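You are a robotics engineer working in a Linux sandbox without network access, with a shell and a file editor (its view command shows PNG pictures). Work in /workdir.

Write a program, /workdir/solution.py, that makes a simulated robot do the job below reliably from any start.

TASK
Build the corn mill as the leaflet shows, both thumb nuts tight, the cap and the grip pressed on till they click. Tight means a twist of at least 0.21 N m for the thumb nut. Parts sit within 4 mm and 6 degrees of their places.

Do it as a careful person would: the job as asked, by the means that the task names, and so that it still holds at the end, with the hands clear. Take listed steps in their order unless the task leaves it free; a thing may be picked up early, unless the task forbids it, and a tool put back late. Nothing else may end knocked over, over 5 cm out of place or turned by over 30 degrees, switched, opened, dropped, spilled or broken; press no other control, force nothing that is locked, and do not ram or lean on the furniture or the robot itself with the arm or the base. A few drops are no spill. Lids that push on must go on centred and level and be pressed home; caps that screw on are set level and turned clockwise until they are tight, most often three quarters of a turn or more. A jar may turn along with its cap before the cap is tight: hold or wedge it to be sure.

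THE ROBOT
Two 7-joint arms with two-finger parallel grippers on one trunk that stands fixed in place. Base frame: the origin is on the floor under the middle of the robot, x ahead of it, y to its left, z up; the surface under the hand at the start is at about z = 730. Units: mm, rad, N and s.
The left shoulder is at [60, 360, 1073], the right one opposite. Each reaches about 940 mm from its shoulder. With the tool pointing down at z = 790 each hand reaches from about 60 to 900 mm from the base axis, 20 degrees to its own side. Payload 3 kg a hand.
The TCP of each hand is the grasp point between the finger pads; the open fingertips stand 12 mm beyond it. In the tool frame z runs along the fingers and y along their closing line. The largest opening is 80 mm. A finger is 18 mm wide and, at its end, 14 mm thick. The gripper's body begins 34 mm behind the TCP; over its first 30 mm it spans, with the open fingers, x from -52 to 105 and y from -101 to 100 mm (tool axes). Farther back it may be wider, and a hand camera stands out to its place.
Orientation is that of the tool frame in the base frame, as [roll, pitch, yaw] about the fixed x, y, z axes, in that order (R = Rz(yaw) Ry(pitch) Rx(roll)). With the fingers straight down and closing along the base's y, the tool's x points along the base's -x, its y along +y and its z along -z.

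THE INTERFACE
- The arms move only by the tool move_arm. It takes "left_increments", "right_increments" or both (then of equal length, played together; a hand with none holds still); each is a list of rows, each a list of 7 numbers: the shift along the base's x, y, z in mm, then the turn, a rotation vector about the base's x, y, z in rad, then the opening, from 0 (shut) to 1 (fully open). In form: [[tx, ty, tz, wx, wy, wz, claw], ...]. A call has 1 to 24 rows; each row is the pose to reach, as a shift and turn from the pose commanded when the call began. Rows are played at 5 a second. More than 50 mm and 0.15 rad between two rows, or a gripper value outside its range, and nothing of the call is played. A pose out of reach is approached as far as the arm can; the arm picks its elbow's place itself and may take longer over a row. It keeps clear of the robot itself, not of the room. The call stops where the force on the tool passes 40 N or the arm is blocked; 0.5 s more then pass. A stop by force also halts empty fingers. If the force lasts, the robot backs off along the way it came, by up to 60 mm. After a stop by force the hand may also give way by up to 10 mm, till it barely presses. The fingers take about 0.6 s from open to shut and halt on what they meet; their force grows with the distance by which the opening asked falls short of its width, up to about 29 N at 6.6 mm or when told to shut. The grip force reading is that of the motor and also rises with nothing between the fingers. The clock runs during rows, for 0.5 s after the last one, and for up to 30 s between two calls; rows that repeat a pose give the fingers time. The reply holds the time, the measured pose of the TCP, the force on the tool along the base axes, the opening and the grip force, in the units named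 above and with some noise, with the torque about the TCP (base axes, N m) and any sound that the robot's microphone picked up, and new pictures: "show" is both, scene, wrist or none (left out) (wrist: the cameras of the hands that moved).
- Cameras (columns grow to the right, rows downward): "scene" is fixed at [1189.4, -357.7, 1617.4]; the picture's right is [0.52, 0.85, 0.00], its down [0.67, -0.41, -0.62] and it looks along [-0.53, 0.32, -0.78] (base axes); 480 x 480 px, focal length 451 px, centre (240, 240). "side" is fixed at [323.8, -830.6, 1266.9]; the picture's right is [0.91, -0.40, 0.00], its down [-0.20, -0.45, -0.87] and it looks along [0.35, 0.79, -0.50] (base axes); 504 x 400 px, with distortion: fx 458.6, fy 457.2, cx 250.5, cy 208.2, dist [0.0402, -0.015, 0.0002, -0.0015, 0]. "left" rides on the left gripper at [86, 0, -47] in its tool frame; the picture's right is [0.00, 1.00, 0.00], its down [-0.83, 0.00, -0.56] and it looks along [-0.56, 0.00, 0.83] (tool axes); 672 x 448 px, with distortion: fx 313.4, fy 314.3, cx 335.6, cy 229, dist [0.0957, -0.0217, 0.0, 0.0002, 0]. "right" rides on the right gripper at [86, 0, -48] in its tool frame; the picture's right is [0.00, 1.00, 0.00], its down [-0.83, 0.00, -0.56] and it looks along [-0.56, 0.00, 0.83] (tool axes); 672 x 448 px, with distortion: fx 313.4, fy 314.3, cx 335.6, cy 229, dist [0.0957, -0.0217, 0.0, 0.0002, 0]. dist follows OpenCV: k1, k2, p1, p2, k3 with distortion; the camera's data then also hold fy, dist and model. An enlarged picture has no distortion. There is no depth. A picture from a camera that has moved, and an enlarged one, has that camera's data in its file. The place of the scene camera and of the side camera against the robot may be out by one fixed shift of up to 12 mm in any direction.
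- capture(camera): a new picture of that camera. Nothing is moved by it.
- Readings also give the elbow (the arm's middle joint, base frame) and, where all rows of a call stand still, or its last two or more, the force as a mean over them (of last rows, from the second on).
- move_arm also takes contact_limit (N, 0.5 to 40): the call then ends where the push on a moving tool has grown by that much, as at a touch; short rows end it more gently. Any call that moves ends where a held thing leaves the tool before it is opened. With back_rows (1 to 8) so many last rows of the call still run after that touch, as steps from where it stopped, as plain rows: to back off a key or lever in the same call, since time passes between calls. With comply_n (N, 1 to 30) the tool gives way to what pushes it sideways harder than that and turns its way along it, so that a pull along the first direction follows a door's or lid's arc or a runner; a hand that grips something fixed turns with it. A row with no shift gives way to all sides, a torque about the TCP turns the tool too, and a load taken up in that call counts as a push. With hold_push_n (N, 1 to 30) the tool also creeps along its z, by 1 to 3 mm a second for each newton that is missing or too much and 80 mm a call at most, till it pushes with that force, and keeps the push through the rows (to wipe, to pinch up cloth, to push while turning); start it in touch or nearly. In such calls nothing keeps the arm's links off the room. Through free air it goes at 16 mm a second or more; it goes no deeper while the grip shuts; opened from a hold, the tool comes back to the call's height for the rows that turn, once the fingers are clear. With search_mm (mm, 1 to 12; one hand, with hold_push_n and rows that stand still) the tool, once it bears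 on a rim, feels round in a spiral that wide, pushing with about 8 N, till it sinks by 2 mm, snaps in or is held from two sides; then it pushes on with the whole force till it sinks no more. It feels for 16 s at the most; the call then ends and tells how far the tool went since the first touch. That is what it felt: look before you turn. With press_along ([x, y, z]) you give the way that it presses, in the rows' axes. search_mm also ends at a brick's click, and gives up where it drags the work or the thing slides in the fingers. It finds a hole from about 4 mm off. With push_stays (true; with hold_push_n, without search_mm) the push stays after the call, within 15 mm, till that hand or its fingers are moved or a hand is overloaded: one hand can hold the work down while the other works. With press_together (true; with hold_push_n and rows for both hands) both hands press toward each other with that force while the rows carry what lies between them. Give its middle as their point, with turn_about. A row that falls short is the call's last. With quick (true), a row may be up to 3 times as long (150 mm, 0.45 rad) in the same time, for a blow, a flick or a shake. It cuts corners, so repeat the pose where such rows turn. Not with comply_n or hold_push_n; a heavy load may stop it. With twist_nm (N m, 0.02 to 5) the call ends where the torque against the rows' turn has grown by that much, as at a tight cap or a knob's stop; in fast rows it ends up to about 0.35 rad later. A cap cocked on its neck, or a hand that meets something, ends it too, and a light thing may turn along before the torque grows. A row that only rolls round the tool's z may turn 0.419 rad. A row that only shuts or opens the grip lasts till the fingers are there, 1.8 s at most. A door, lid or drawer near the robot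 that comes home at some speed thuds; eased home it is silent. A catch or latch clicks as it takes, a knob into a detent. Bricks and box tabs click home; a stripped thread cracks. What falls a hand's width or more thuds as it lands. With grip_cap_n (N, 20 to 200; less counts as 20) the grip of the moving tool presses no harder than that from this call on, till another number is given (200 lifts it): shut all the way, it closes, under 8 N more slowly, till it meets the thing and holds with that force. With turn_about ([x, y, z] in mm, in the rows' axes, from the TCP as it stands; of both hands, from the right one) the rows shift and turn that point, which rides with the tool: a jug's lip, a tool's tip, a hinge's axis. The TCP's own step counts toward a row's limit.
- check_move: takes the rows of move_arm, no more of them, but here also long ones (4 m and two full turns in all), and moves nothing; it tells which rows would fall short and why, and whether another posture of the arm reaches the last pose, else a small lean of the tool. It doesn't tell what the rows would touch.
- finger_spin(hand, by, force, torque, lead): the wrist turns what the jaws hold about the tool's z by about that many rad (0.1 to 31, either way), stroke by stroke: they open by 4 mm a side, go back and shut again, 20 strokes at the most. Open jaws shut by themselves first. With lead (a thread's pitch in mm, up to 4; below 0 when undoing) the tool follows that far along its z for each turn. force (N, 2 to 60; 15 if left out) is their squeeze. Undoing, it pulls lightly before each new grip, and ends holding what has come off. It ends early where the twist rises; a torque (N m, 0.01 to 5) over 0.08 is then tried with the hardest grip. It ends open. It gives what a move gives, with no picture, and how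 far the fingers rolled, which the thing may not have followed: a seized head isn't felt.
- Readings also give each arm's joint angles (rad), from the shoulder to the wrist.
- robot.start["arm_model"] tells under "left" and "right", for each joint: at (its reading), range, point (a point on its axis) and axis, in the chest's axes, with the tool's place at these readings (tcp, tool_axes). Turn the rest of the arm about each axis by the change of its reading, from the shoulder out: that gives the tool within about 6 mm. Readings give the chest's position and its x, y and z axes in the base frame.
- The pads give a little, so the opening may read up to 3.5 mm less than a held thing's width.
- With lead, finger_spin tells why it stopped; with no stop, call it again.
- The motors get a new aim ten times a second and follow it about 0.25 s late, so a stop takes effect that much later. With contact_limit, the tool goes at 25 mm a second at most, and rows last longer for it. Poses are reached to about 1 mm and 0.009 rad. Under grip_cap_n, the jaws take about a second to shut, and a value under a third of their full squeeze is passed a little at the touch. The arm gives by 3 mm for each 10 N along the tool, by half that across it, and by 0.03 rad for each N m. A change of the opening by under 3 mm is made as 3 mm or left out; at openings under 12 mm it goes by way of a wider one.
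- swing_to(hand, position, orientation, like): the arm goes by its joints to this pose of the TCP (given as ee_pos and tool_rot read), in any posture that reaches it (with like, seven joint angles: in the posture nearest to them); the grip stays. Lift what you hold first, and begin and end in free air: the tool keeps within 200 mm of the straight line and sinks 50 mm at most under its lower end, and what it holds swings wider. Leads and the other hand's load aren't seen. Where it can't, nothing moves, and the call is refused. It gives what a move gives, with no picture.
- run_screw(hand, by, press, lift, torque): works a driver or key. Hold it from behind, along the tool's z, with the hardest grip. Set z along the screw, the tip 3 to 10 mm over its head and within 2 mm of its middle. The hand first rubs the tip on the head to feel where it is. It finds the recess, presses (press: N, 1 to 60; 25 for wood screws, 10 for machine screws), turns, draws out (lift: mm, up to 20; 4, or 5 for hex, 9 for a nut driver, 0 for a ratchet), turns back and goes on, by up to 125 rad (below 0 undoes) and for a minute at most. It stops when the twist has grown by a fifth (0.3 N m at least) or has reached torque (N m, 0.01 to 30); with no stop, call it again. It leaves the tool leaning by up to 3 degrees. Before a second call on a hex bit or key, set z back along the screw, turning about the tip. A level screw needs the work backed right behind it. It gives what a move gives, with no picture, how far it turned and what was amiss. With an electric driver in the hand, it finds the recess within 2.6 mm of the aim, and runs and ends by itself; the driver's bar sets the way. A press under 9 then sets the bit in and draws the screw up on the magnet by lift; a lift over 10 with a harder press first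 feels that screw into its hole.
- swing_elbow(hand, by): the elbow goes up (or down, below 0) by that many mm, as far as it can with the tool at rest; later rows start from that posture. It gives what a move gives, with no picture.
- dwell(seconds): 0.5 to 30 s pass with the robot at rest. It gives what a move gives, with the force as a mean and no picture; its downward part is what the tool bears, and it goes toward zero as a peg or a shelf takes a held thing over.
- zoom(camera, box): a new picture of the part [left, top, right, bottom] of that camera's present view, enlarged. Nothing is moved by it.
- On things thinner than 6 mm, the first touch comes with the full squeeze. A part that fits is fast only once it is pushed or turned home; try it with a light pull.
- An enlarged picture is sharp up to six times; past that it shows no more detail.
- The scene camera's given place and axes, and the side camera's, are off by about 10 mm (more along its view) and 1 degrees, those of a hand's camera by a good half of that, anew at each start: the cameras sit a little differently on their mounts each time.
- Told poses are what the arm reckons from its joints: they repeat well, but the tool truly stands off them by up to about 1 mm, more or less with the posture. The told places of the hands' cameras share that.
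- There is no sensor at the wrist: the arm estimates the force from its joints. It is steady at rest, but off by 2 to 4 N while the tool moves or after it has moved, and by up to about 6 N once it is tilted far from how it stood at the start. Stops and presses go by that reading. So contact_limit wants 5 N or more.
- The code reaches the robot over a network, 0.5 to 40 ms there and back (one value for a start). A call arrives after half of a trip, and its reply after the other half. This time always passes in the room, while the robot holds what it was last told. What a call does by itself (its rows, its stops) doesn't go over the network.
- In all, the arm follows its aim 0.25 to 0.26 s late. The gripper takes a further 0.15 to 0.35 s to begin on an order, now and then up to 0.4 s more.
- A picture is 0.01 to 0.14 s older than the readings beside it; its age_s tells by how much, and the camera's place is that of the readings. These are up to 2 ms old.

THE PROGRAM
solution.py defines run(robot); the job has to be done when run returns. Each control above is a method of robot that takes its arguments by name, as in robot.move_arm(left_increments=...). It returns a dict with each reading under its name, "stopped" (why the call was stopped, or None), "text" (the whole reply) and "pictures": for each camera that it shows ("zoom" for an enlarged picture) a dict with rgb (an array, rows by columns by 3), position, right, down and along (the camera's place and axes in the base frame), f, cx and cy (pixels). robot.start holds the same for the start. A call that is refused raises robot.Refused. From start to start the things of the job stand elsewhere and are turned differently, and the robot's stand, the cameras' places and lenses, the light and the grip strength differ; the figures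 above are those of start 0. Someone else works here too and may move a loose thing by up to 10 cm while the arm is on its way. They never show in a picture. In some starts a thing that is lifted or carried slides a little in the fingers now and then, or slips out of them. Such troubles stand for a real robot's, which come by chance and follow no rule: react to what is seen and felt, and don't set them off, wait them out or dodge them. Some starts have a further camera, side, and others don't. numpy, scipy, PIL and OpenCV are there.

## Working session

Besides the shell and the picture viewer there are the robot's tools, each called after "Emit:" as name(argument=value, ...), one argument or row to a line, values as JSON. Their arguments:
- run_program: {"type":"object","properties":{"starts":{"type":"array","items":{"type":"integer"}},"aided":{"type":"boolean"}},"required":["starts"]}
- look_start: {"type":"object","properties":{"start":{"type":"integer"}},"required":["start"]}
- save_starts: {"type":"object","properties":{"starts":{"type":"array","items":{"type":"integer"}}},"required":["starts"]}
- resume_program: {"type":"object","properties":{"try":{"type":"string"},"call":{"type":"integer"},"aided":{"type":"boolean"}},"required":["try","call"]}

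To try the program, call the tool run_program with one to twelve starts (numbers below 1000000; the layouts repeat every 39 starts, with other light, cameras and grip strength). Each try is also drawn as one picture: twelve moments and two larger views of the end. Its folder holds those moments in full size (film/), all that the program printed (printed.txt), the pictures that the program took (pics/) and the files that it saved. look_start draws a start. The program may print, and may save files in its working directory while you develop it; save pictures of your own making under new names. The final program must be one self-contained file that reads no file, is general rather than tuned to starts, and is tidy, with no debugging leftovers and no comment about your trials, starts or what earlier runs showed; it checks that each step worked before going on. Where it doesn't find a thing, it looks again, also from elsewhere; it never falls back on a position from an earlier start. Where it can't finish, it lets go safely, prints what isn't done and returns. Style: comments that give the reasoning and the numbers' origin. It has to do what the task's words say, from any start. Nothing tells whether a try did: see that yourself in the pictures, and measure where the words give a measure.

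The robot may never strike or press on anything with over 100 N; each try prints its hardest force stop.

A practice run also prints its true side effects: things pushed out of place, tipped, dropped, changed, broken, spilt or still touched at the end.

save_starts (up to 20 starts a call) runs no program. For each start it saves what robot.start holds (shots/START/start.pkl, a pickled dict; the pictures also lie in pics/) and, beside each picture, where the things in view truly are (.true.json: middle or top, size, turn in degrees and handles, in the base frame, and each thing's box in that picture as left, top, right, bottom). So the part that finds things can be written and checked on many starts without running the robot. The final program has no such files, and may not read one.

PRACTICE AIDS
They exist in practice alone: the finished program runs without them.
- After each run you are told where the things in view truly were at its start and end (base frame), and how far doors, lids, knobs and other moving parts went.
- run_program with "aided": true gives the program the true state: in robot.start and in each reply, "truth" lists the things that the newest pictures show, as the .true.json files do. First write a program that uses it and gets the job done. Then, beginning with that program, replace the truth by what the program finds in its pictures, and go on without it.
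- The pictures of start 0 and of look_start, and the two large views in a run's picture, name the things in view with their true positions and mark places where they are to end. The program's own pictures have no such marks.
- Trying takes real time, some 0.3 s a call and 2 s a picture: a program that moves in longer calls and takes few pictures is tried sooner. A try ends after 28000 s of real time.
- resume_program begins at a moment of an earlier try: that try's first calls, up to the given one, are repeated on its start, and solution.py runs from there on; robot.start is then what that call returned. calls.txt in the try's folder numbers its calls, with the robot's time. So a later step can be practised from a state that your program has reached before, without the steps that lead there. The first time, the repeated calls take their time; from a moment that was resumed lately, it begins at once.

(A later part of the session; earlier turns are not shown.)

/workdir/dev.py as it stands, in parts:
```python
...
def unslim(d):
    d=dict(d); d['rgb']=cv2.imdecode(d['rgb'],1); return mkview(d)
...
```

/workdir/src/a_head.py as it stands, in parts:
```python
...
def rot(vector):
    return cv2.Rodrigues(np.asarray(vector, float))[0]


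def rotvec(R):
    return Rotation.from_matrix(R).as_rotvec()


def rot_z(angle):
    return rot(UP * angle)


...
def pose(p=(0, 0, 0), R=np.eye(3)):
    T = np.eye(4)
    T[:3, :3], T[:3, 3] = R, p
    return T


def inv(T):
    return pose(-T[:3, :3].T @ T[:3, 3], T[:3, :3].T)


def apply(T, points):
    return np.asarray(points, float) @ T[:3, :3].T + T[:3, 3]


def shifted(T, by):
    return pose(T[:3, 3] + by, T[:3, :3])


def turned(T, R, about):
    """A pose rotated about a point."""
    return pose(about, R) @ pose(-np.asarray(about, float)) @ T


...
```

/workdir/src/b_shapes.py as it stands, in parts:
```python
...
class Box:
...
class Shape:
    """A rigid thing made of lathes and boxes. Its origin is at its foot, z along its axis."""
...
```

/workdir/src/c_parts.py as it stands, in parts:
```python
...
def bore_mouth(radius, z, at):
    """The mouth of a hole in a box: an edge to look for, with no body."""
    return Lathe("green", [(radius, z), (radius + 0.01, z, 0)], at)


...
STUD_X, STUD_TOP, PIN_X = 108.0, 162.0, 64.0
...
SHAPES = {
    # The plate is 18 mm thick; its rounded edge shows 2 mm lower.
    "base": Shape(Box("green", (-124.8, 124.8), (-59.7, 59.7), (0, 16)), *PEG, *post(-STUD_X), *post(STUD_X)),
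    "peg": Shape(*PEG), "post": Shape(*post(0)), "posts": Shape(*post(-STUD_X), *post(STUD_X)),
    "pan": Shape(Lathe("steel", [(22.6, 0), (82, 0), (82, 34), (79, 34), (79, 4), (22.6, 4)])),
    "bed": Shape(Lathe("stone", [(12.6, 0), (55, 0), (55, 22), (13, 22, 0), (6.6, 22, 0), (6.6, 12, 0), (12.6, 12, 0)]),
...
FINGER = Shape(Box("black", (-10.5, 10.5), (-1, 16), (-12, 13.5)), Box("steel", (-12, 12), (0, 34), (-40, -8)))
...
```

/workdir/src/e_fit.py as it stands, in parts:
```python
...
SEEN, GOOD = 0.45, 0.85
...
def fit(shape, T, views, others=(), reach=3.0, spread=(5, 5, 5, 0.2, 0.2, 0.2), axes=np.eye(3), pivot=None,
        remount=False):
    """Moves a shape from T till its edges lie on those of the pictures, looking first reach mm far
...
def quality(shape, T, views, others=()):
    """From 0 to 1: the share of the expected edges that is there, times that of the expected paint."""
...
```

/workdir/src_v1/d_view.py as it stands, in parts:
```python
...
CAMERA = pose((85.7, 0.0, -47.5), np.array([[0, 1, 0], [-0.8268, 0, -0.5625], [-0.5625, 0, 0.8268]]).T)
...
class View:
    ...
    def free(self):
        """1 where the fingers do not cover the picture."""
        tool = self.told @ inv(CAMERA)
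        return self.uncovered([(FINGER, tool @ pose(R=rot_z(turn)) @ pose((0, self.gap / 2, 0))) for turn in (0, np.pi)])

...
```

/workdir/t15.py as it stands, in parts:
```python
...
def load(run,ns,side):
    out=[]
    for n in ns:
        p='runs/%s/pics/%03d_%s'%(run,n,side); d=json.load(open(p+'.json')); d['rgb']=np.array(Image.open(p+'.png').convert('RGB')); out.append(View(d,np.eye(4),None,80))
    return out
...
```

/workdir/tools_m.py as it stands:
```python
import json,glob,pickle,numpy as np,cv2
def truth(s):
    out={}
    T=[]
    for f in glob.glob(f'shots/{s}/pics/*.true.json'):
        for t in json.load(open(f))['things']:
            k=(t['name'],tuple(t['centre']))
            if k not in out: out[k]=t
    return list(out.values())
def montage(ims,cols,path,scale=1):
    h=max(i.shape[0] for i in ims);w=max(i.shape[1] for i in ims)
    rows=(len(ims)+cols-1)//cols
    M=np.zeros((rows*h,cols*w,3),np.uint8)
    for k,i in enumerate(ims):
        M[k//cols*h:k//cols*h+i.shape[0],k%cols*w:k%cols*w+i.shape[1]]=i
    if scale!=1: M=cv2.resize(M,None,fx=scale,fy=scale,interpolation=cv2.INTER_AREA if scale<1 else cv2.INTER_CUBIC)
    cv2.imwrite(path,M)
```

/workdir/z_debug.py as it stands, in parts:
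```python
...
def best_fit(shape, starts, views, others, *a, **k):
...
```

```bash
cd /workdir && cat > t45.py <<'E'
from dev import *
import sys
TIGHT=Shape(Box("black", (-9.5, 9.5), (0.6, 16), (-12, 13)), FINGER.solids[1])
def hopfit(shape,starts,v,others,k,n=10):
    T,q=best_fit(shape,starts,[v],others,**k); rng=np.random.default_rng(0); ax=k['axes']
    for i in range(n):
        if q>GOOD: break
        d=rng.normal(size=6)*k['spread']*(i>0)
        S=shifted(turned(T,rot(ax@d[3:]),apply(T,k['pivot'])),ax@d[:3])
        X,p=best_fit(shape,[S],[v],others,**k)
        if p>q+.02: T,q=X,p
    return T,q
for run in sys.argv[1:]:
  for f in pickle.load(open('runs/033_start%s/fits.pkl'%run,'rb')):
    if f['who']!='look_in_hand' or f['n']>120: continue
    shape=SHAPES[f['name']]; k=f['k']; out=''
    for mode in (0,1):
        v=unslim(f['views'][0]); others=[]
        if mode:
            tool=v.told@inv(CAMERA); others=[(TIGHT, tool @ pose(R=rot_z(turn)) @ pose((0, v.gap / 2, 0))) for turn in (0, np.pi)]; v.free[:]=1
        T,q=hopfit(shape,f['starts'],v,others,k)
        out+=' | q %.2f d %s r %s'%(q,(k['axes'].T@(apply(T,shape.middle)-apply(f['T0'],shape.middle))).round(1),np.degrees(k['axes'].T@rotvec(T[:3,:3]@f['T0'][:3,:3].T)).round(0)[:2])
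    print(f['name'],run,f['n'],out,flush=True)
E
export OMP_NUM_THREADS=1 OPENBLAS_NUM_THREADS=1; (python3 t45.py 45 73 60 > /tmp/h1.txt &  python3 t45.py 77 68 72 > /tmp/h2.txt; wait); cat /tmp/h1.txt /tmp/h2.txt | sed -E 's/ +/ /g; s/\[ /[/g' | sort
```

```text
bed 45 18 | q 0.98 d [-1. -0.4 0.2] r [-0. 0.] | q 0.97 d [-1. -0.4 0.2] r [-0. 0.]
bed 60 16 | q 0.96 d [0.3 -0.1 -0.4] r [-0. -0.] | q 0.94 d [0.3 -0.1 -0.4] r [-0. -0.]
bed 68 18 | q 0.96 d [0.3 0.6 0.3] r [0. 0.] | q 0.95 d [0.3 0.6 0.3] r [0. 0.]
bed 72 15 | q 0.96 d [-0.1 0.3 -0.4] r [-0. -0.] | q 0.96 d [-0.1 0.3 -0.4] r [-0. -0.]
bed 73 14 | q 0.96 d [-0.3 -0.1 0.1] r [-0. -0.] | q 0.96 d [-0.3 -0.1 0.1] r [-0. -0.]
bed 77 14 | q 0.94 d [-1.2 -0.8 0.1] r [-0. 0.] | q 0.93 d [-1.2 -0.8 0.1] r [-0. 0.]
bridge 45 39 | q 0.95 d [-0.9 0.5 0.6] r [1. 0.] | q 0.95 d [-1. 0.5 0.6] r [1. 0.]
bridge 45 5 | q 0.96 d [-1.4 0.3 1.9] r [1. 2.] | q 0.95 d [-1.4 0.3 1.9] r [1. 2.]
bridge 60 41 | q 0.96 d [-2.1 0.3 1.1] r [0. 1.] | q 0.94 d [-2.3 0.3 1.2] r [0. 1.]
bridge 60 44 | q 0.93 d [0.6 -0.3 -0.4] r [-1. 0.] | q 0.92 d [0.6 -0.3 -0.4] r [-1. 0.]
bridge 60 45 | q 0.94 d [-0.6 -0.1 -0. ] r [0. 0.] | q 0.94 d [-0.6 -0.1 0. ] r [0. 0.]
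bridge 60 48 | q 0.92 d [0.4 0.2 0. ] r [-0. 2.] | q 0.91 d [0.3 0.2 0.1] r [-0. 2.]
bridge 60 49 | q 0.89 d [-0.2 -0. 0.3] r [-0. 1.] | q 0.89 d [-0.1 -0. 0.3] r [-0. 1.]
bridge 60 5 | q 0.97 d [-0.4 -0.4 1.2] r [-1. -0.] | q 0.97 d [-0.5 -0.4 1.2] r [-0. 0.]
bridge 68 42 | q 0.93 d [-1.4 0.3 3.8] r [1. 0.] | q 0.92 d [-1.6 0.3 3.9] r [0. 0.]
bridge 68 45 | q 0.92 d [0.8 -0.1 0.1] r [-1. 0.] | q 0.93 d [0.8 -0.1 0.1] r [-1. 0.]
bridge 68 46 | q 0.94 d [0. 0.3 -0.4] r [1. -0.] | q 0.91 d [-0.1 0.2 -0.3] r [1. -0.]
bridge 68 5 | q 0.98 d [-0.2 1.2 -0.2] r [-0. -0.] | q 0.97 d [-0.5 1.2 -0. ] r [-0. 0.]
bridge 72 42 | q 0.95 d [-1.7 0.2 0.1] r [0. 0.] | q 0.94 d [-1.8 0.2 0.1] r [0. 0.]
bridge 72 5 | q 0.95 d [-0.7 0.8 4.6] r [-1. -0.] | q 0.93 d [-0.8 0.8 4.6] r [-1. -0.]
bridge 73 40 | q 0.94 d [-0.7 0.4 -0.5] r [-3. 0.] | q 0.94 d [-0.9 0.4 -0.4] r [-3. 0.]
bridge 73 5 | q 0.93 d [-0.8 1.1 0.3] r [-1. -0.] | q 0.96 d [-1.5 0.9 0.6] r [0. -0.]
bridge 77 38 | q 0.96 d [-1.6 -0.4 1. ] r [0. -0.] | q 0.94 d [-1.6 -0.4 1. ] r [0. -0.]
bridge 77 5 | q 0.95 d [-2.4 0.1 0.6] r [-0. 0.] | q 0.95 d [-2.5 0.1 0.7] r [-0. 0.]
bush 45 76 | q 0.96 d [0.2 -0.7 -0. ] r [0. 0.] | q 0.93 d [0.1 -0.7 -0. ] r [0. 0.]
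bush 45 79 | q 0.83 d [0. 0.1 -0. ] r [0. 1.] | q 0.86 d [-0.1 0.1 0. ] r [0. 1.]
bush 45 80 | q 0.96 d [-0.1 0.1 0.1] r [-0. -0.] | q 0.91 d [-0.2 0.1 0.2] r [-0. -0.]
bush 45 83 | q 0.84 d [0.3 0.1 -0.5] r [0. 2.] | q 0.84 d [0.2 0.1 -0.4] r [0. 2.]
bush 45 84 | q 0.82 d [-0.1 -0.1 0.5] r [0. 1.] | q 0.83 d [-0.2 -0.1 0.5] r [0. 1.]
bush 45 85 | q 0.98 d [0.3 0.4 -0.1] r [-0. -0.] | q 0.94 d [0.2 0.4 -0. ] r [-0. -0.]
bush 45 88 | q 0.83 d [0.1 -0.6 -0. ] r [0. 1.] | q 0.83 d [-0. -0.6 0.1] r [0. 1.]
bush 60 77 | q 0.99 d [0.6 -0.1 -0. ] r [0. 0.] | q 0.95 d [0.5 -0.1 -0. ] r [0. 0.]
bush 60 80 | q 0.79 d [-0.1 -0.1 -0.2] r [0. -1.] | q 0.83 d [-0.3 -0.1 -0.1] r [0. -1.]
bush 60 81 | q 0.99 d [-0.1 0.5 0.2] r [-0. -0.] | q 0.95 d [-0.1 0.5 0.2] r [-0. -0.]
bush 60 84 | q 0.85 d [-0.2 -0.2 -0.4] r [0. -3.] | q 0.87 d [-0.3 -0.2 -0.3] r [0. -3.]
bush 68 67 | q 0.98 d [0.8 0.3 0.1] r [0. 0.] | q 0.96 d [0.8 0.4 0.1] r [0. 0.]
bush 72 59 | q 0.97 d [0.8 -0. -1. ] r [-0. -0.] | q 0.94 d [0.7 -0. -1. ] r [-0. -0.]
bush 73 86 | q 0.98 d [-0.6 -0.2 0.7] r [0. -0.] | q 0.97 d [-0.7 -0.2 0.8] r [0. -0.]
bush 77 67 | q 0.93 d [-1. -0.3 -0.9] r [0. 0.] | q 0.92 d [-1.1 -0.3 -0.8] r [0. 0.]
cap 45 96 | q 0.96 d [-0. 0.1 0.1] r [-0. 0.] | q 0.93 d [-0.1 0.1 0.1] r [-0. 0.]
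cap 60 7 | q 0.90 d [-0.5 0.2 -1.1] r [-0. 0.] | q 0.89 d [-0.6 0.2 -1. ] r [-0. 0.]
cap 60 93 | q 0.87 d [0.1 0. -0. ] r [0. 0.] | q 0.86 d [0.1 0. -0. ] r [0. 0.]
cap 68 77 | q 0.96 d [-0.1 -0.1 -0.9] r [0. 1.] | q 0.91 d [-0.2 -0.1 -0.8] r [0. 1.]
cap 72 72 | q 0.82 d [0.4 0.6 -1. ] r [0. 0.] | q 0.80 d [0.3 0.6 -1. ] r [0. 0.]
cap 73 105 | q 0.95 d [-0.7 -0.8 -0.3] r [0. 0.] | q 0.91 d [-0.8 -0.8 -0.2] r [0. 0.]
cap 77 90 | q 0.94 d [0.6 -0.9 -0.8] r [0. 0.] | q 0.87 d [0.5 -0.9 -0.8] r [0. -0.]
crank 45 91 | q 0.93 d [-0.7 0.1 0. ] r [0. 0.] | q 0.92 d [-0.7 0.1 0.1] r [0. 0.]
crank 60 88 | q 0.80 d [0.2 0.2 1. ] r [0. 0.] | q 0.78 d [0.1 0.2 1. ] r [0. 0.]
crank 68 72 | q 0.96 d [1.1 -0.7 -0.1] r [0. 0.] | q 0.96 d [1.1 -0.7 -0.1] r [-0. 0.]
crank 72 67 | q 0.74 d [0.6 0.5 -0.3] r [-0. -0.] | q 0.73 d [0.6 0.4 -0.3] r [-0. -0.]
crank 73 100 | q 0.90 d [1.2 -0.4 1.8] r [0. -2.] | q 0.86 d [1.1 -0.4 1.8] r [0. -2.]
crank 73 98 | q 0.91 d [0.3 -0. 0.9] r [-0. -0.] | q 0.89 d [0.3 -0. 0.9] r [-0. -0.]
crank 77 85 | q 0.88 d [-0.6 -0.9 -1.1] r [1. 1.] | q 0.86 d [-0.6 -0.8 -1. ] r [1. 1.]
grip 45 102 | q 0.97 d [0. 0.3 0.2] r [-0. 0.] | q 0.91 d [0. 0.3 0.2] r [-0. 0.]
grip 60 102 | q 0.94 d [0.3 -0. -0.2] r [0. -0.] | q 0.87 d [-0.1 -0.1 0.1] r [0. -0.]
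grip 60 99 | q 0.93 d [-0. 0.3 0.4] r [-0. 0.] | q 0.89 d [0. 0.3 0.4] r [0. 0.]
grip 68 84 | q 0.93 d [-2.1 0.4 -0.5] r [0. 0.] | q 0.93 d [-2. 0.4 -0.5] r [0. -0.]
grip 68 87 | q 0.97 d [-0.4 0.2 1. ] r [0. -0.] | q 0.93 d [-0.3 0.2 0.9] r [0. -0.]
grip 68 88 | q 0.82 d [-0.1 -0.1 -0.5] r [0. 1.] | q 0.81 d [-0. -0.1 -0.5] r [0. 1.]
grip 68 89 | q 0.96 d [0.4 -0.2 -0.5] r [0. 0.] | q 0.95 d [0.5 -0.2 -0.6] r [0. 0.]
grip 68 92 | q 0.99 d [-0.3 -0.1 0.7] r [-0. -0.] | q 0.96 d [-0.3 -0.1 0.7] r [0. -0.]
grip 72 82 | q 0.91 d [0.1 0.5 -0.2] r [-0. -1.] | q 0.92 d [-0.3 0.6 -0. ] r [-0. 0.]
grip 72 85 | q 0.97 d [0.3 -0.3 -0.7] r [0. 0.] | q 0.89 d [-0.4 -0.4 -0.1] r [0. 1.]
grip 73 111 | q 0.97 d [0.9 -0.4 15.8] r [-1. 1.] | q 0.95 d [1.1 -0.4 15.5] r [-1. 1.]
grip 73 114 | q 0.86 d [1.6 -0.3 5.9] r [0. 13.] | q 0.95 d [-0.6 -0.4 7.2] r [0. 21.]
grip 73 115 | q 0.98 d [-2.7 -0.4 1.3] r [-0. 8.] | q 0.95 d [-2.7 -0.4 1.3] r [-0. 8.]
grip 73 118 | q 0.96 d [1.6 -0.1 -0.3] r [0. 4.] | q 0.94 d [1.6 -0.1 -0.2] r [0. 4.]
grip 73 119 | q 0.97 d [-1.5 0.2 0.4] r [0. -6.] | q 0.94 d [-1.5 0.2 0.5] r [0. -6.]
grip 77 112 | q 0.98 d [-0.6 -0.6 1.2] r [0. 3.] | q 0.91 d [-0.6 -0.6 1.2] r [0. 3.]
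grip 77 115 | q 0.97 d [-1.3 0. -0.2] r [-1. -7.] | q 0.90 d [-1.4 0.1 -0.1] r [-1. -7.]
grip 77 116 | q 0.97 d [0.3 0.1 -0.2] r [-0. 0.] | q 0.89 d [0.3 0.1 -0.2] r [-0. 0.]
grip 77 119 | q 0.94 d [-0.5 -0.2 0.2] r [-0. -2.] | q 0.88 d [-0.5 -0.1 0.2] r [0. -1.]
grip 77 120 | q 0.95 d [-3.5 0.1 -1.4] r [-0. -16.] | q 0.85 d [-3.7 0.1 -1.3] r [-1. -16.]
grip 77 96 | q 0.95 d [0.8 -0.8 0.1] r [0. 0.] | q 0.88 d [0.7 -0.8 0.1] r [0. 0.]
grip 77 99 | q 0.90 d [-0.3 0.1 -0.2] r [0. 0.] | q 0.87 d [-0.2 0.1 -0.3] r [-0. 0.]
hopper 45 28 | q 0.92 d [-3. 1. 1.8] r [-1. -0.] | q 0.91 d [-3.1 1. 1.8] r [-1. -0.]
hopper 60 29 | q 0.91 d [-1.4 0.6 1.6] r [-1. 0.] | q 0.91 d [-1.4 0.6 1.6] r [-1. 0.]
hopper 68 31 | q 0.92 d [2.7 0.8 1.8] r [-1. 0.] | q 0.91 d [2.7 0.8 1.8] r [-1. 0.]
hopper 72 31 | q 0.91 d [2. 1. 1.5] r [-1. -0.] | q 0.91 d [2. 1. 1.5] r [-1. -0.]
hopper 73 29 | q 0.89 d [2. -0.7 0.7] r [-0. 0.] | q 0.89 d [2. -0.7 0.6] r [-0. 0.]
hopper 77 27 | q 0.90 d [0.1 -0.1 1.3] r [-1. 0.] | q 0.89 d [0.1 -0.1 1.3] r [-1. 0.]
nut 45 44 | q 0.68 d [-0.7 1.3 4.8] r [-1. 18.] | q 0.77 d [-0.6 -0.6 -0.9] r [-0. 0.]
nut 45 47 | q 0.67 d [4.9 -0.4 0.3] r [1. 16.] | q 0.58 d [0.5 0.2 2.7] r [1. 16.]
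nut 45 48 | q 0.55 d [5.9 0.1 -3.4] r [0. 0.] | q 0.48 d [-1.9 0.2 -0.6] r [-1. 9.]
nut 45 51 | q 0.61 d [-0.7 -0.9 0.2] r [-1. -0.] | q 0.55 d [-7.4 0.3 3.9] r [-1. -0.]
nut 45 52 | q 0.59 d [-4.3 -0.2 1.3] r [-4. 6.] | q 0.54 d [-2.5 -0.1 -0.4] r [0. -2.]
nut 45 61 | q 0.97 d [-1.9 -0.6 0.6] r [1. -1.] | q 0.92 d [-2. -0.6 0.6] r [1. -1.]
nut 45 67 | q 0.97 d [0.3 0.4 1.1] r [-0. 0.] | q 0.92 d [0. 0.4 1.3] r [-0. -0.]
nut 45 8 | q 0.98 d [1.2 0.6 0.2] r [-1. 0.] | q 0.95 d [1. 0.6 0.3] r [-0. 0.]
nut 60 52 | q 0.97 d [-0.7 -0.1 0.8] r [-0. 0.] | q 0.90 d [-0.8 -0. 0.9] r [-0. 0.]
nut 60 63 | q 0.98 d [0.3 0.5 -0.1] r [0. -0.] | q 0.94 d [0.2 0.6 -0.1] r [0. -0.]
nut 60 70 | q 0.85 d [0.4 -0.2 -0.5] r [-3. -0.] | q 0.84 d [0.3 -0.2 -0.5] r [0. -0.]
nut 60 73 | q 0.82 d [1. -0.1 0.4] r [-3. -0.] | q 0.83 d [0.9 -0.1 0.4] r [-0. -0.]
nut 68 51 | q 0.94 d [-0.2 -0.1 1.6] r [0. 0.] | q 0.89 d [-0.2 -0.1 1.6] r [0. 0.]
nut 68 59 | q 0.95 d [-0.6 -0.2 0.6] r [0. 0.] | q 0.94 d [-0.7 -0.2 0.7] r [0. 0.]
nut 72 47 | q 0.96 d [-0.1 0.7 0.5] r [0. 0.] | q 0.93 d [-0.1 0.6 0.5] r [0. 0.]
nut 72 53 | q 0.92 d [-0.3 0.7 -1.2] r [-0. 0.] | q 0.90 d [-0.4 0.8 -1.1] r [-0. 0.]
nut 73 45 | q 0.97 d [0.1 -1. 0.1] r [-0. 0.] | q 0.95 d [-0.1 -1. 0.2] r [-0. 0.]
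nut 73 48 | q 0.96 d [0.1 0.2 -0.3] r [0. 0.] | q 0.95 d [0. 0.2 -0.2] r [0. 0.]
nut 73 49 | q 0.95 d [0.1 0.1 0.4] r [0. -0.] | q 0.92 d [-0.1 0.1 0.5] r [0. -0.]
nut 73 63 | q 0.78 d [0. -0.9 0.6] r [2. -1.] | q 0.80 d [-0.1 -1. 0.7] r [2. -1.]
nut 73 79 | q 0.70 d [-1. -0.1 -0.5] r [1. -0.] | q 0.69 d [-1. -0.1 -0.5] r [-2. -0.]
nut 73 82 | q 0.77 d [-1.2 0.2 0.1] r [3. 0.] | q 0.72 d [-1.2 0.2 0.2] r [-0. 0.]
nut 77 47 | q 0.92 d [-0.9 -0.9 0.6] r [0. -0.] | q 0.87 d [-1. -0.9 0.7] r [1. -0.]
nut 77 54 | q 0.92 d [0.8 -0.3 0.1] r [-0. 0.] | q 0.89 d [0.6 -0.4 0.2] r [-0. -0.]
nut 77 57 | q 0.96 d [0.3 0.1 -0.4] r [-0. 0.] | q 0.90 d [0.2 0. -0.3] r [-0. 0.]
nut 77 58 | q 0.94 d [0.2 -0.1 0.1] r [0. 0.] | q 0.90 d [0. -0.2 0.2] r [0. -0.]
pan 45 12 | q 0.84 d [-4. -0.4 0.9] r [0. -0.] | q 0.85 d [-4. -0.4 0.9] r [0. -0.]
pan 60 11 | q 0.86 d [4.8 -0.3 0.3] r [0. 0.] | q 0.85 d [4.8 -0.3 0.3] r [0. 0.]
pan 68 13 | q 0.83 d [-2.7 0.5 0.3] r [-0. 0.] | q 0.83 d [-2.7 0.5 0.3] r [-0. 0.]
pan 72 9 | q 0.87 d [2.3 -0. 0.5] r [0. -0.] | q 0.87 d [2.3 -0. 0.5] r [0. -0.]
pan 73 9 | q 0.76 d [1.9 -0.3 0.7] r [0. -2.] | q 0.78 d [1.9 -0.3 0.7] r [0. -2.]
pan 77 9 | q 0.85 d [-2. -0.5 -0.2] r [0. 0.] | q 0.85 d [-2. -0.4 -0.2] r [0. 0.]
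runner 45 23 | q 0.91 d [0.2 -0. -0.1] r [-0. 0.] | q 0.92 d [0.2 -0. -0.1] r [-0. 0.]
runner 60 24 | q 0.79 d [-0.7 0.1 0.1] r [0. 0.] | q 0.72 d [-0.7 0.1 0.1] r [0. 0.]
runner 68 26 | q 0.74 d [-0.8 0.3 2.3] r [0. -1.] | q 0.67 d [-0.8 0.3 2.1] r [0. -1.]
runner 72 23 | q 0.89 d [0.2 0.3 -0.4] r [-0. 0.] | q 0.91 d [0.2 0.3 -0.4] r [-0. 0.]
runner 73 21 | q 0.88 d [0.5 0.1 0.2] r [0. -0.] | q 0.80 d [0.5 0.1 0.2] r [0. -0.]
runner 77 19 | q 0.85 d [-1.3 -0.5 0.3] r [-0. 0.] | q 0.88 d [-1.2 -0.5 0.3] r [-0. 0.]
shaft 45 33 | q 0.88 d [-0.7 0. 0. ] r [-0. 1.] | q 0.87 d [-0.5 0. 0. ] r [-0. 0.]
shaft 60 35 | q 0.90 d [-0.3 0.4 -0. ] r [-0. -1.] | q 0.89 d [-0.4 0.4 -0. ] r [-0. -0.]
shaft 68 36 | q 0.91 d [0.3 -0.1 -0. ] r [0. 0.] | q 0.90 d [-0.1 -0.1 0. ] r [0. 1.]
shaft 72 36 | q 0.95 d [0.3 0.3 0. ] r [0. 1.] | q 0.92 d [0.1 0.3 0. ] r [0. 1.]
shaft 73 34 | q 0.89 d [0.4 -0.4 0. ] r [0. 1.] | q 0.88 d [0.3 -0.4 0. ] r [-0. 1.]
shaft 77 32 | q 0.91 d [-1.1 -0.4 0.2] r [-0. 0.] | q 0.90 d [-1.2 -0.4 0.3] r [-0. 0.]
```

```bash
cd /workdir && cat > seg.sh <<'E'
#!/bin/bash
# seg.sh RUN part : log from the last mill-bound pick of a part to the next part's pick
f=runs/$1/log.txt
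awk -v p="$2" '/==== pick/{on=($0 ~ "==== pick " p)} on' $f | grep -v -E "look_in_hand hold|^\[.*\] (measure_in_mill|plan )|twist_nm': 0.3\} p .*gap [0-9.]+ $|'contact_limit': (10|25)\} p .* gap [0-9.]+ $" | sed -E 's/ +/ /g; s/\[ /[/g; s/ M \[[^]]*\]//; s/ [0-9.]+s$//; s/ [0-9]+s\]/]/; s/stopped in row . \([a-z]+ hand\)://' | cut -c1-${W:-170}
E
chmod +x seg.sh; ./seg.sh 033_start45 bush; echo; ./seg.sh 033_start60 bush;  echo; ./seg.sh 033_start60 bridge | tail -26; echo; ./seg.sh 033_start68 bridge | tail -17
```

```text
[320] ==== pick bush left cost 1.16 pick [486. 361. 754.] yaw 1 lean 0 place [649. -23. 905.] yaw -82 lean 0
[323] fit 72 refit bush at [489.4 360.7 731.3] tilt 8.5 d=[3.11 -0.78 -0.72] r=[0.2 -8.5 0. ] q 0.98 
[323] fit 73 refit bush at [486.9 360.6 731.6] tilt 0.0 d=[-1.09 -0.03 0.32] r=[-0. -0. 0.] q 0.60 
[323] ==== pick bush left cost 1.30 pick [486. 361. 753.] yaw 1 lean 9 place [649. -23. 905.] yaw -82 lean 0
[325] fit 74 refit bush at [489.3 360.4 731.1] tilt 8.5 d=[-0.09 -0.31 -0.28] r=[-0.1 0. -0. ] q 0.99 
[325] fit 75 refit bush at [486.5 360.3 731.4] tilt 0.0 d=[-1.44 -0.02 0.41] r=[0. -0. 0.] q 0.56 
[330] fit 76 look_in_hand bush at [607.6 -54. 949.8] tilt 0.1 d=[-0.71 0.07 0.05] r=[0. 0.2 0. ] q 0.97 
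[331] fit 77 look_at_mill base at [649. -23. 742.1] tilt 0.0 d=[0.3 -0.18 0.1 ] r=[-0. 0. 0.2] q 0.98 
[332] fit 78 look_at_mill shaft at [650.1 -22.7 793.7] tilt 0.2 d=[0.12 0.23 0.07] r=[-0.2 -0.1 0. ] q 0.87 
[335] move_arm l {'contact_limit': 7.0} p [650.5 -23.7 913.4] F [-1.1, -0.1, -0.1] gap 29.4  TOUCH
[335] lower foot h 149.8 off [-0.03 -0.6 ]
[336] fit 79 look_in_hand bush at [649.9 -23.4 892. ] tilt 1.1 d=[0.03 0.21 0.04] r=[1. 0.2 0. ] q 0.84 
[338] fit 80 look_in_hand bush at [606.6 -54.5 950. ] tilt 0.4 d=[0.13 -0.1 -0.14] r=[-0.1 -0. 0. ] q 0.96 
[339] fit 81 look_at_mill base at [648.6 -22.4 742.2] tilt 0.0 d=[-0.39 0.6 0.08] r=[-0. 0. 0.1] q 0.98 
[340] fit 82 look_at_mill shaft at [649.9 -22. 793.8] tilt 0.4 d=[0.18 0.08 0.04] r=[0.3 0.2 -0. ] q 0.89 
[343] move_arm l {'contact_limit': 7.0} p [649.5 -22.4 912.9] F [0.2, -0.3, 1.3] gap 29.4  TOUCH
[343] lower foot h 149.1 off [-1.26 0.33]
[344] fit 83 look_in_hand bush at [649. -21.9 891.9] tilt 2.3 d=[-0.04 0.74 0.51] r=[2.4 0.5 0. ] q 0.84 
[345] move_arm l {'hold_push_n': 10, 'search_mm': 3, 'press_along': [0, 0, -1]} p [648.6 -22.3 912.9] F [0.9, -1.9, 2.6] gap 29.4 the left tool went since the first touch
[346] fit 84 look_in_hand bush at [648.4 -21.8 891.4] tilt 3.1 d=[-0.09 0.14 -0.41] r=[1.1 0.2 0. ] q 0.82 
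[348] fit 85 look_in_hand bush at [603.5 -28.4 950.5] tilt 0.2 d=[0.32 0.37 0.07] r=[-0. -0. -0.] q 0.99 
[349] fit 86 look_at_mill base at [649.6 -22.2 742.2] tilt 0.0 d=[1.03 0.18 0.01] r=[-0. -0. -0.4] q 0.00 
[350] fit 87 look_at_mill shaft at [649.6 -22.2 793.7] tilt 0.4 d=[-0.33 -0.19 -0.09] r=[-0.1 -0.1 -0. ] q 0.97 
[353] move_arm l {'contact_limit': 7.0} p [649.1 -22.4 913. ] F [-0.7, -0.8, 4.0] gap 29.4  TOUCH
[353] lower foot h 149.4 off [-0.61 0.5 ]
[354] fit 88 look_in_hand bush at [648.5 -22.5 891.6] tilt 0.7 d=[-0.59 0.12 0.01] r=[0.5 0.1 0.1] q 0.84 
[355] move_arm l {'hold_push_n': 10, 'search_mm': 3, 'press_along': [0, 0, -1]} p [648.5 -24.1 904.9] F [0.0, -1.2, 1.9] gap 29.4 the left tool went since the first touch
[358] fit 89 measure_in_mill bush at [649.3 -23.8 882.8] tilt 0.1 d=[1.23 0.34 -0.46] r=[0. 0. 0.] q 0.98 

[296] ==== pick bush left cost 1.23 pick [430. 327. 752.] yaw -6 lean 0 place [600. -25. 905.] yaw -90 lean 0
[298] swing_to r {'hand': 'right'} p [579.2 -426.3 1080.6] F [0.3, -0.5, -1.2] gap 44.8 
[300] fit 76 refit bush at [428.8 328.5 729.7] tilt 0.1 d=[-0.74 1.05 -0.85] r=[0.1 0.1 -0. ] q 0.99 
[305] fit 77 look_in_hand bush at [555.9 -24.8 950.8] tilt 0.3 d=[-0.08 0.64 0.06] r=[0.3 0.2 0. ] q 0.99 
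[306] fit 78 look_at_mill base at [600.5 -25.3 742.3] tilt 0.0 d=[0.01 -0.04 -0. ] r=[0. -0. 0.1] q 0.00 
[307] fit 79 look_at_mill shaft at [600.2 -25.1 794.3] tilt 0.5 d=[-0.46 -0.16 -0.17] r=[-0.3 -0.2 0. ] q 0.87 
[310] move_arm l {'contact_limit': 7.0} p [601.7 -28. 912.9] F [1.0, -0.7, 1.9] gap 30.1  TOUCH
[310] lower foot h 149.2 off [2.2 -3.41]
[311] fit 80 look_in_hand bush at [601.6 -27.8 891.6] tilt 1.2 d=[-0.1 -0.23 0.18] r=[-0.9 0.2 -0. ] q 0.79 
[313] fit 81 look_in_hand bush at [600.5 -25.1 961.6] tilt 0.3 d=[0.5 -0.03 -0.17] r=[-0. -0. -0.] q 0.99 
[314] fit 82 look_at_mill base at [600.4 -25.2 741.8] tilt 0.0 d=[-0.13 -0. -0.49] r=[-0. 0. -0.] q 0.96 
[315] fit 83 look_at_mill shaft at [599.9 -25.1 793.8] tilt 0.2 d=[-0.15 0. -0.05] r=[0.2 0.3 0. ] q 0.96 
[318] move_arm l {'contact_limit': 7.0} p [601.1 -27.4 912.5] F [-0.1, -0.6, 1.6] gap 30.1  TOUCH
[318] lower foot h 149.3 off [1.49 -2.22]
[319] fit 84 look_in_hand bush at [601.2 -27.3 891.4] tilt 2.8 d=[-0.24 -0.57 0.38] r=[-2.7 0.3 0. ] q 0.84 
[320] move_arm l {'hold_push_n': 10, 'search_mm': 3, 'press_along': [0, 0, -1]} p [602.1 -25.6 904.5] F [0.5, 0.0, 2.9] gap 30.1 the left tool went since the first touch:
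[323] fit 85 measure_in_mill bush at [600.6 -24.9 882.8] tilt 0.1 d=[-1.53 0.73 -0. ] r=[-0. -0.1 0. ] q 0.94 

[53] ==== pick bridge right cost 2.98 pick [735. 2. 764.] yaw 89 lean 0 place [406. 3. 743.] yaw 90 lean 0
[55] fit 3 refit bridge at [735.5 -24.5 749.2] tilt 0.1 d=[1.06 1.8 -2.14] r=[0.1 0.1 0.7] q 0.96 
[55] fit 4 refit bridge at [735.5 -24.4 749. ] tilt 0.1 d=[0. 0.08 -0.16] r=[0. 0. 0.] q 0.97 
[61] fit 5 look_in_hand bridge at [405.4 -24. 754.7] tilt 0.4 d=[0.34 0.42 -1.21] r=[0. 0.4 -0.2] q 0.97 
[63] move_arm r {'contact_limit': 7.0} p [405.2 3.2 743.1] F [0.0, -0.7, -3.4] gap 31.9  TOUCH
[65] plan_room cap cap right cost 1.36 pick [691. -27. 759.] yaw 178 lean 0 place [371. 225. 746.] yaw 30 lean 0
[164] ==== pick bridge left cost 2.09 pick [406. -24. 744.] yaw -90 lean 0 place [600. -25. 904.] yaw -90 lean 0
[166] fit 39 refit bridge at [406. -25.6 729.7] tilt 0.2 d=[0.25 -1.14 0.63] r=[0.4 0. -0.4] q 0.98 
[166] fit 40 refit bridge at [406.1 -25.6 729.7] tilt 0.1 d=[0.01 0.01 0.02] r=[0. 0. -0.] q 0.98 
[171] fit 41 look_in_hand bridge at [556.1 -26.1 953. ] tilt 0.5 d=[1.38 -1.6 -1.14] r=[0.3 0.5 -0.2] q 0.96 
[172] fit 42 look_at_mill base at [600.6 -25.2 741.4] tilt 0.0 d=[0.34 -0.01 -0.37] r=[-0. 0. -0.1] q 0.84 
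[173] fit 43 look_at_mill posts at [600.7 -25.1 741.1] tilt 0.0 d=[0.15 0.09 -0.26] r=[0. 0. -0.] q 0.72 
[176] move_arm l {'contact_limit': 7.0} p [600.9 -23.3 918.5] F [-0.9, -0.3, -2.2] gap 31.9  TOUCH
[176] lower foot h 161.0 off [0.47 -0.49]
[177] fit 44 look_in_hand bridge at [600.9 -25. 902.7] tilt 0.6 d=[-0.25 0.58 0.34] r=[0.3 -0.6 0. ] q 0.94 
[179] fit 45 look_in_hand bridge at [556.5 -24.7 953.7] tilt 0.4 d=[0.15 -0.56 0.05] r=[-0.2 0.5 0.1] q 0.95 
[180] fit 46 look_at_mill base at [600.7 -25.2 741.1] tilt 0.0 d=[0.18 0.05 -0.26] r=[-0. 0. -0.1] q 0.84 
[181] fit 47 look_at_mill posts at [600.9 -24.9 740.9] tilt 0.0 d=[0.11 0.25 -0.22] r=[0. 0. -0.] q 0.76 
[184] move_arm l {'contact_limit': 7.0} p [600.8 -23.7 917.9] F [-0.1, -2.8, -5.4] gap 31.9  TOUCH
[184] lower foot h 161.1 off [-0.23 -1.14]
[185] fit 48 look_in_hand bridge at [600.8 -25.5 902.1] tilt 1.5 d=[0.19 0.52 -0.04] r=[1.5 -0.3 -0.2] q 0.93 
[186] move_arm l {'hold_push_n': 10, 'search_mm': 3, 'press_along': [0, 0, -1]} p [601.3 -24.3 901. ] F [-1.0, -0.4, -1.8] gap 31.9 the left tool went since the first tou
[187] fit 49 look_in_hand bridge at [601.3 -26.5 884.9] tilt 1.6 d=[-0.01 -0.19 -0.36] r=[0.7 -0.1 -0. ] q 0.89 
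[190] fit 50 measure_in_mill bridge at [601.5 -27. 880.6] tilt 0.1 d=[0.2 -0.51 -0.56] r=[-0.1 -0.1 -0.1] q 0.95 

[60] fit 5 look_in_hand bridge at [437.9 76.4 755.5] tilt 0.1 d=[1.16 -0.26 0.38] r=[-0.1 -0.1 -0.1] q 0.98 
[62] move_arm l {'contact_limit': 7.0} p [435.7 76.7 748.3] F [0.4, 1.3, -5.8] gap 32.8  TOUCH
[188] ==== pick bridge left cost 1.54 pick [436. 78. 745.] yaw -89 lean 0 place [701. 75. 904.] yaw -90 lean 0
[190] fit 40 refit bridge at [437.2 77.7 729.7] tilt 0.1 d=[1.33 -0.4 -0.29] r=[0.2 0.1 -0.1] q 0.99 
[190] fit 41 refit bridge at [437.3 77.7 729.7] tilt 0.1 d=[0. -0.01 -0.01] r=[-0. -0. -0.] q 0.99 
[195] fit 42 look_in_hand bridge at [656.8 73.5 951.9] tilt 0.3 d=[1. -1.06 -3.85] r=[-0.2 0.6 -0.2] q 0.94 
[196] fit 43 look_at_mill base at [701. 74.6 741.7] tilt 0.0 d=[0.47 -0.03 -0.41] r=[-0. 0. -0.1] q 0.82 
[197] fit 44 look_at_mill posts at [701.2 74.7 741.5] tilt 0.0 d=[0.14 0.13 -0.23] r=[0. 0. -0.] q 0.75 
[200] move_arm l {'contact_limit': 7.0} p [700.7 76.1 922.1] F [1.6, -0.2, -3.3] gap 31.7  TOUCH
[200] lower foot h 161.6 off [-0.02 -0.07]
[201] fit 45 look_in_hand bridge at [701.2 75.4 903.1] tilt 1.3 d=[0.02 0.81 -0.12] r=[0.2 -1.1 -0. ] q 0.93 
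[203] fit 46 look_in_hand bridge at [746.1 75.4 955.2] tilt 1.6 d=[0.11 -0.06 0.39] r=[0.7 1.3 -0. ] q 0.94 
[204] fit 47 look_at_mill base at [700.2 74.8 741.5] tilt 0.0 d=[-0.79 0.22 -0.2 ] r=[0. -0. 0.1] q 0.77 
[205] fit 48 look_at_mill posts at [700.1 74.7 741.3] tilt 0.0 d=[-0.16 -0.09 -0.21] r=[0. -0. 0.] q 0.73 
[209] move_arm l {'contact_limit': 7.0} p [699.1 75.2 907.8] F [5.3, -0.5, -4.7] gap 31.7 
[209] lower foot h 147.7 off [-0.22 -0.24]
[212] fit 49 measure_in_mill bridge at [700.1 74.5 880.6] tilt 0.4 d=[0.24 0.08 -0.84] r=[-0.3 -0.2 -0.1] q 0.95 
```

```bash
cd /workdir && cat > t46.py <<'E'
from dev import *
import sys
FS=[(run,f) for run in '45 60 68 72 73 77'.split() for f in pickle.load(open('runs/033_start%s/fits.pkl'%run,'rb')) if f['name'] in('bridge','shaft')]
def mk(top,low=0,hw=16,hl=124): return Shape(Box("green", (-hl, hl), (-hw, hw), (low, top)), bore_mouth(10.6, 10, (0, 0)),bore_mouth(4.7, 10, (-STUD_X, 0)), bore_mouth(4.7, 10, (STUD_X, 0)))
B=[(r,f,unslim(f['views'][0])) for r,f in FS if f['name']=='bridge' and f['who'] in('refit','look_in_hand','measure_in_mill')]
for args in [(10,),(9.5,),(9,),(8.5,),(9,1),(9,0,16,123.5),(10,0,15.8)]:
    sh=mk(*args); out=collections.defaultdict(list); first=set()
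    for r,f,v in B:
        others=[(SHAPES[a],X) for a,X in f['others']]; k={a:b for a,b in f['k'].items()}
        T=fit(sh,f['T'],[v],others,**k); T=fit(sh,T,[v],others,**k); q=quality(sh,T,[v],others)
        if f['who']=='look_in_hand':
            if (r,f['n']) in [('60',44),('60',45),('60',48),('60',49),('68',45),('68',46)]: continue
            out['hand'].append(np.r_[q,k['axes'].T@(T[:3,3]-f['T0'][:3,3])])
        elif f['who']=='refit': out['rest' if T[2,3]>740 else 'table'].append(np.r_[q,T[2,3]])
        else: out['mill'].append(np.r_[q,T[2,3]])
    print(args,{a:np.median(b,0).round(2) for a,b in out.items()},flush=True)
bore=Shape(bore_mouth(10.6,10,(0,0)))
for r,f in FS:
    if f['name']=='shaft' and f['who']=='look_at_mill':
        O=dict((a,X) for a,X in f['others'])
        if 'bush' in O and O['bush'][2,3]>920:
            v=unslim(f['views'][0]); others=[(SHAPES[a],X) for a,X in f['others'] if a!='bridge']+[(SHAPES['shaft'],f['T'])]
            S=O['bridge'].copy(); S[:3,3]=f['T'][:3,3]+(0,0,88)
            T,q=best_fit(bore,[S],[v],others,spread=(1,1,.3,1e-4,1e-4,1e-4))
            print(r,f['n'],'bore',T[:3,3],'q %.2f'%q,'bridge',O['bridge'][:3,3],'shaft foot',f['T'][:3,3],'at 150',apply(f['T'],(0,0,98))[:2])
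E
OMP_NUM_THREADS=1 python3 t46.py; grep -h "measure_in_mill bush at" runs/033_start{45,60,68,72,73,77}/log.txt | cut -c1-90
```

```text
(10,) {'rest': array([  0.96, 748.91]), 'hand': array([ 0.95, -1.14,  0.24,  0.84]), 'table': array([  0.99, 729.74]), 'mill': array([  0.95, 880.74])}
(9.5,) {'rest': array([  0.96, 749.4 ]), 'hand': array([ 0.96, -0.33,  0.18,  0.42]), 'table': array([  0.99, 730.24]), 'mill': array([  0.95, 881.23])}
(9,) {'rest': array([  0.95, 749.79]), 'hand': array([ 0.96,  0.51,  0.22, -0.01]), 'table': array([  0.98, 730.73]), 'mill': array([  0.95, 881.71])}
(8.5,) {'rest': array([  0.94, 750.26]), 'hand': array([ 0.95,  1.18,  0.22, -0.57]), 'table': array([  0.97, 731.24]), 'mill': array([  0.95, 882.19])}
(9, 1) {'rest': array([  0.95, 749.81]), 'hand': array([ 0.96,  0.51,  0.23, -0.01]), 'table': array([  0.98, 730.73]), 'mill': array([  0.95, 881.72])}
(9, 0, 16, 123.5) {'rest': array([  0.95, 749.86]), 'hand': array([0.96, 0.48, 0.23, 0.01]), 'table': array([  0.97, 730.77]), 'mill': array([  0.94, 881.77])}
(10, 0, 15.8) {'rest': array([  0.95, 750.55]), 'hand': array([ 0.96, -0.05,  0.2 ,  0.37]), 'table': array([  0.98, 731.33]), 'mill': array([  0.95, 882.46])}
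45 78 bore [648.87 -23.98 881.75] q 0.93 bridge [649.01 -23.48 881.25] shaft foot [650.09 -22.71 793.7 ] at 150 [649.95 -22.92]
45 82 bore [649.16 -24.   881.91] q 0.89 bridge [648.63 -22.88 881.33] shaft foot [649.89 -22.03 793.82] at 150 [650.14 -22.71]
45 87 bore [649.2  -23.98 881.83] q 0.93 bridge [648.63 -22.88 881.33] shaft foot [649.55 -22.22 793.72] at 150 [649.65 -22.82]
60 79 bore [601.06 -25.44 882.4 ] q 0.92 bridge [601.23 -27.07 881.73] shaft foot [600.24 -25.13 794.31] at 150 [599.73 -24.45]
60 83 bore [601.3  -25.36 881.95] q 0.86 bridge [601.1  -27.07 881.23] shaft foot [599.95 -25.12 793.77] at 150 [599.93 -24.73]
68 69 bore [700.36  75.54 882.54] q 0.86 bridge [700.25  74.54 882.12] shaft foot [700.29  75.09 794.45] at 150 [700.19  75.03]
72 61 bore [580.02 -13.99 881.73] q 0.87 bridge [580.49 -14.55 881.16] shaft foot [580.97 -14.78 793.7 ] at 150 [580.58 -14.48]
73 88 bore [700.37  23.69 881.65] q 0.85 bridge [700.71  24.09 881.4 ] shaft foot [701.16  25.08 793.58] at 150 [701.   24.9]
77 69 bore [587.13  34.05 881.8 ] q 0.80 bridge [587.33  33.6  880.5 ] shaft foot [586.89  35.19 793.71] at 150 [586.69  35.51]
[358 1698s]   fit 89 measure_in_mill bush at [649.3 -23.8 882.8] tilt 0.1 d=[ 1.23  0.34 -
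[323 1572s]   fit 85 measure_in_mill bush at [600.6 -24.9 882.8] tilt 0.1 d=[-1.53  0.73 -
[357 1601s]   fit 70 measure_in_mill bush at [700.4  74.5 882.8] tilt 0.2 d=[ 0.21 -0.03 -
[264 1383s]   fit 62 measure_in_mill bush at [580.6 -14.2 883. ] tilt 0.0 d=[-0.17  0.04  
[349 1618s]   fit 89 measure_in_mill bush at [701.4  24.4 882.8] tilt 0.2 d=[0.38 0.85 0.0
[299 1397s]   fit 70 measure_in_mill bush at [587.2  34.8 883.2] tilt 0.2 d=[-0.77  0.82  
```

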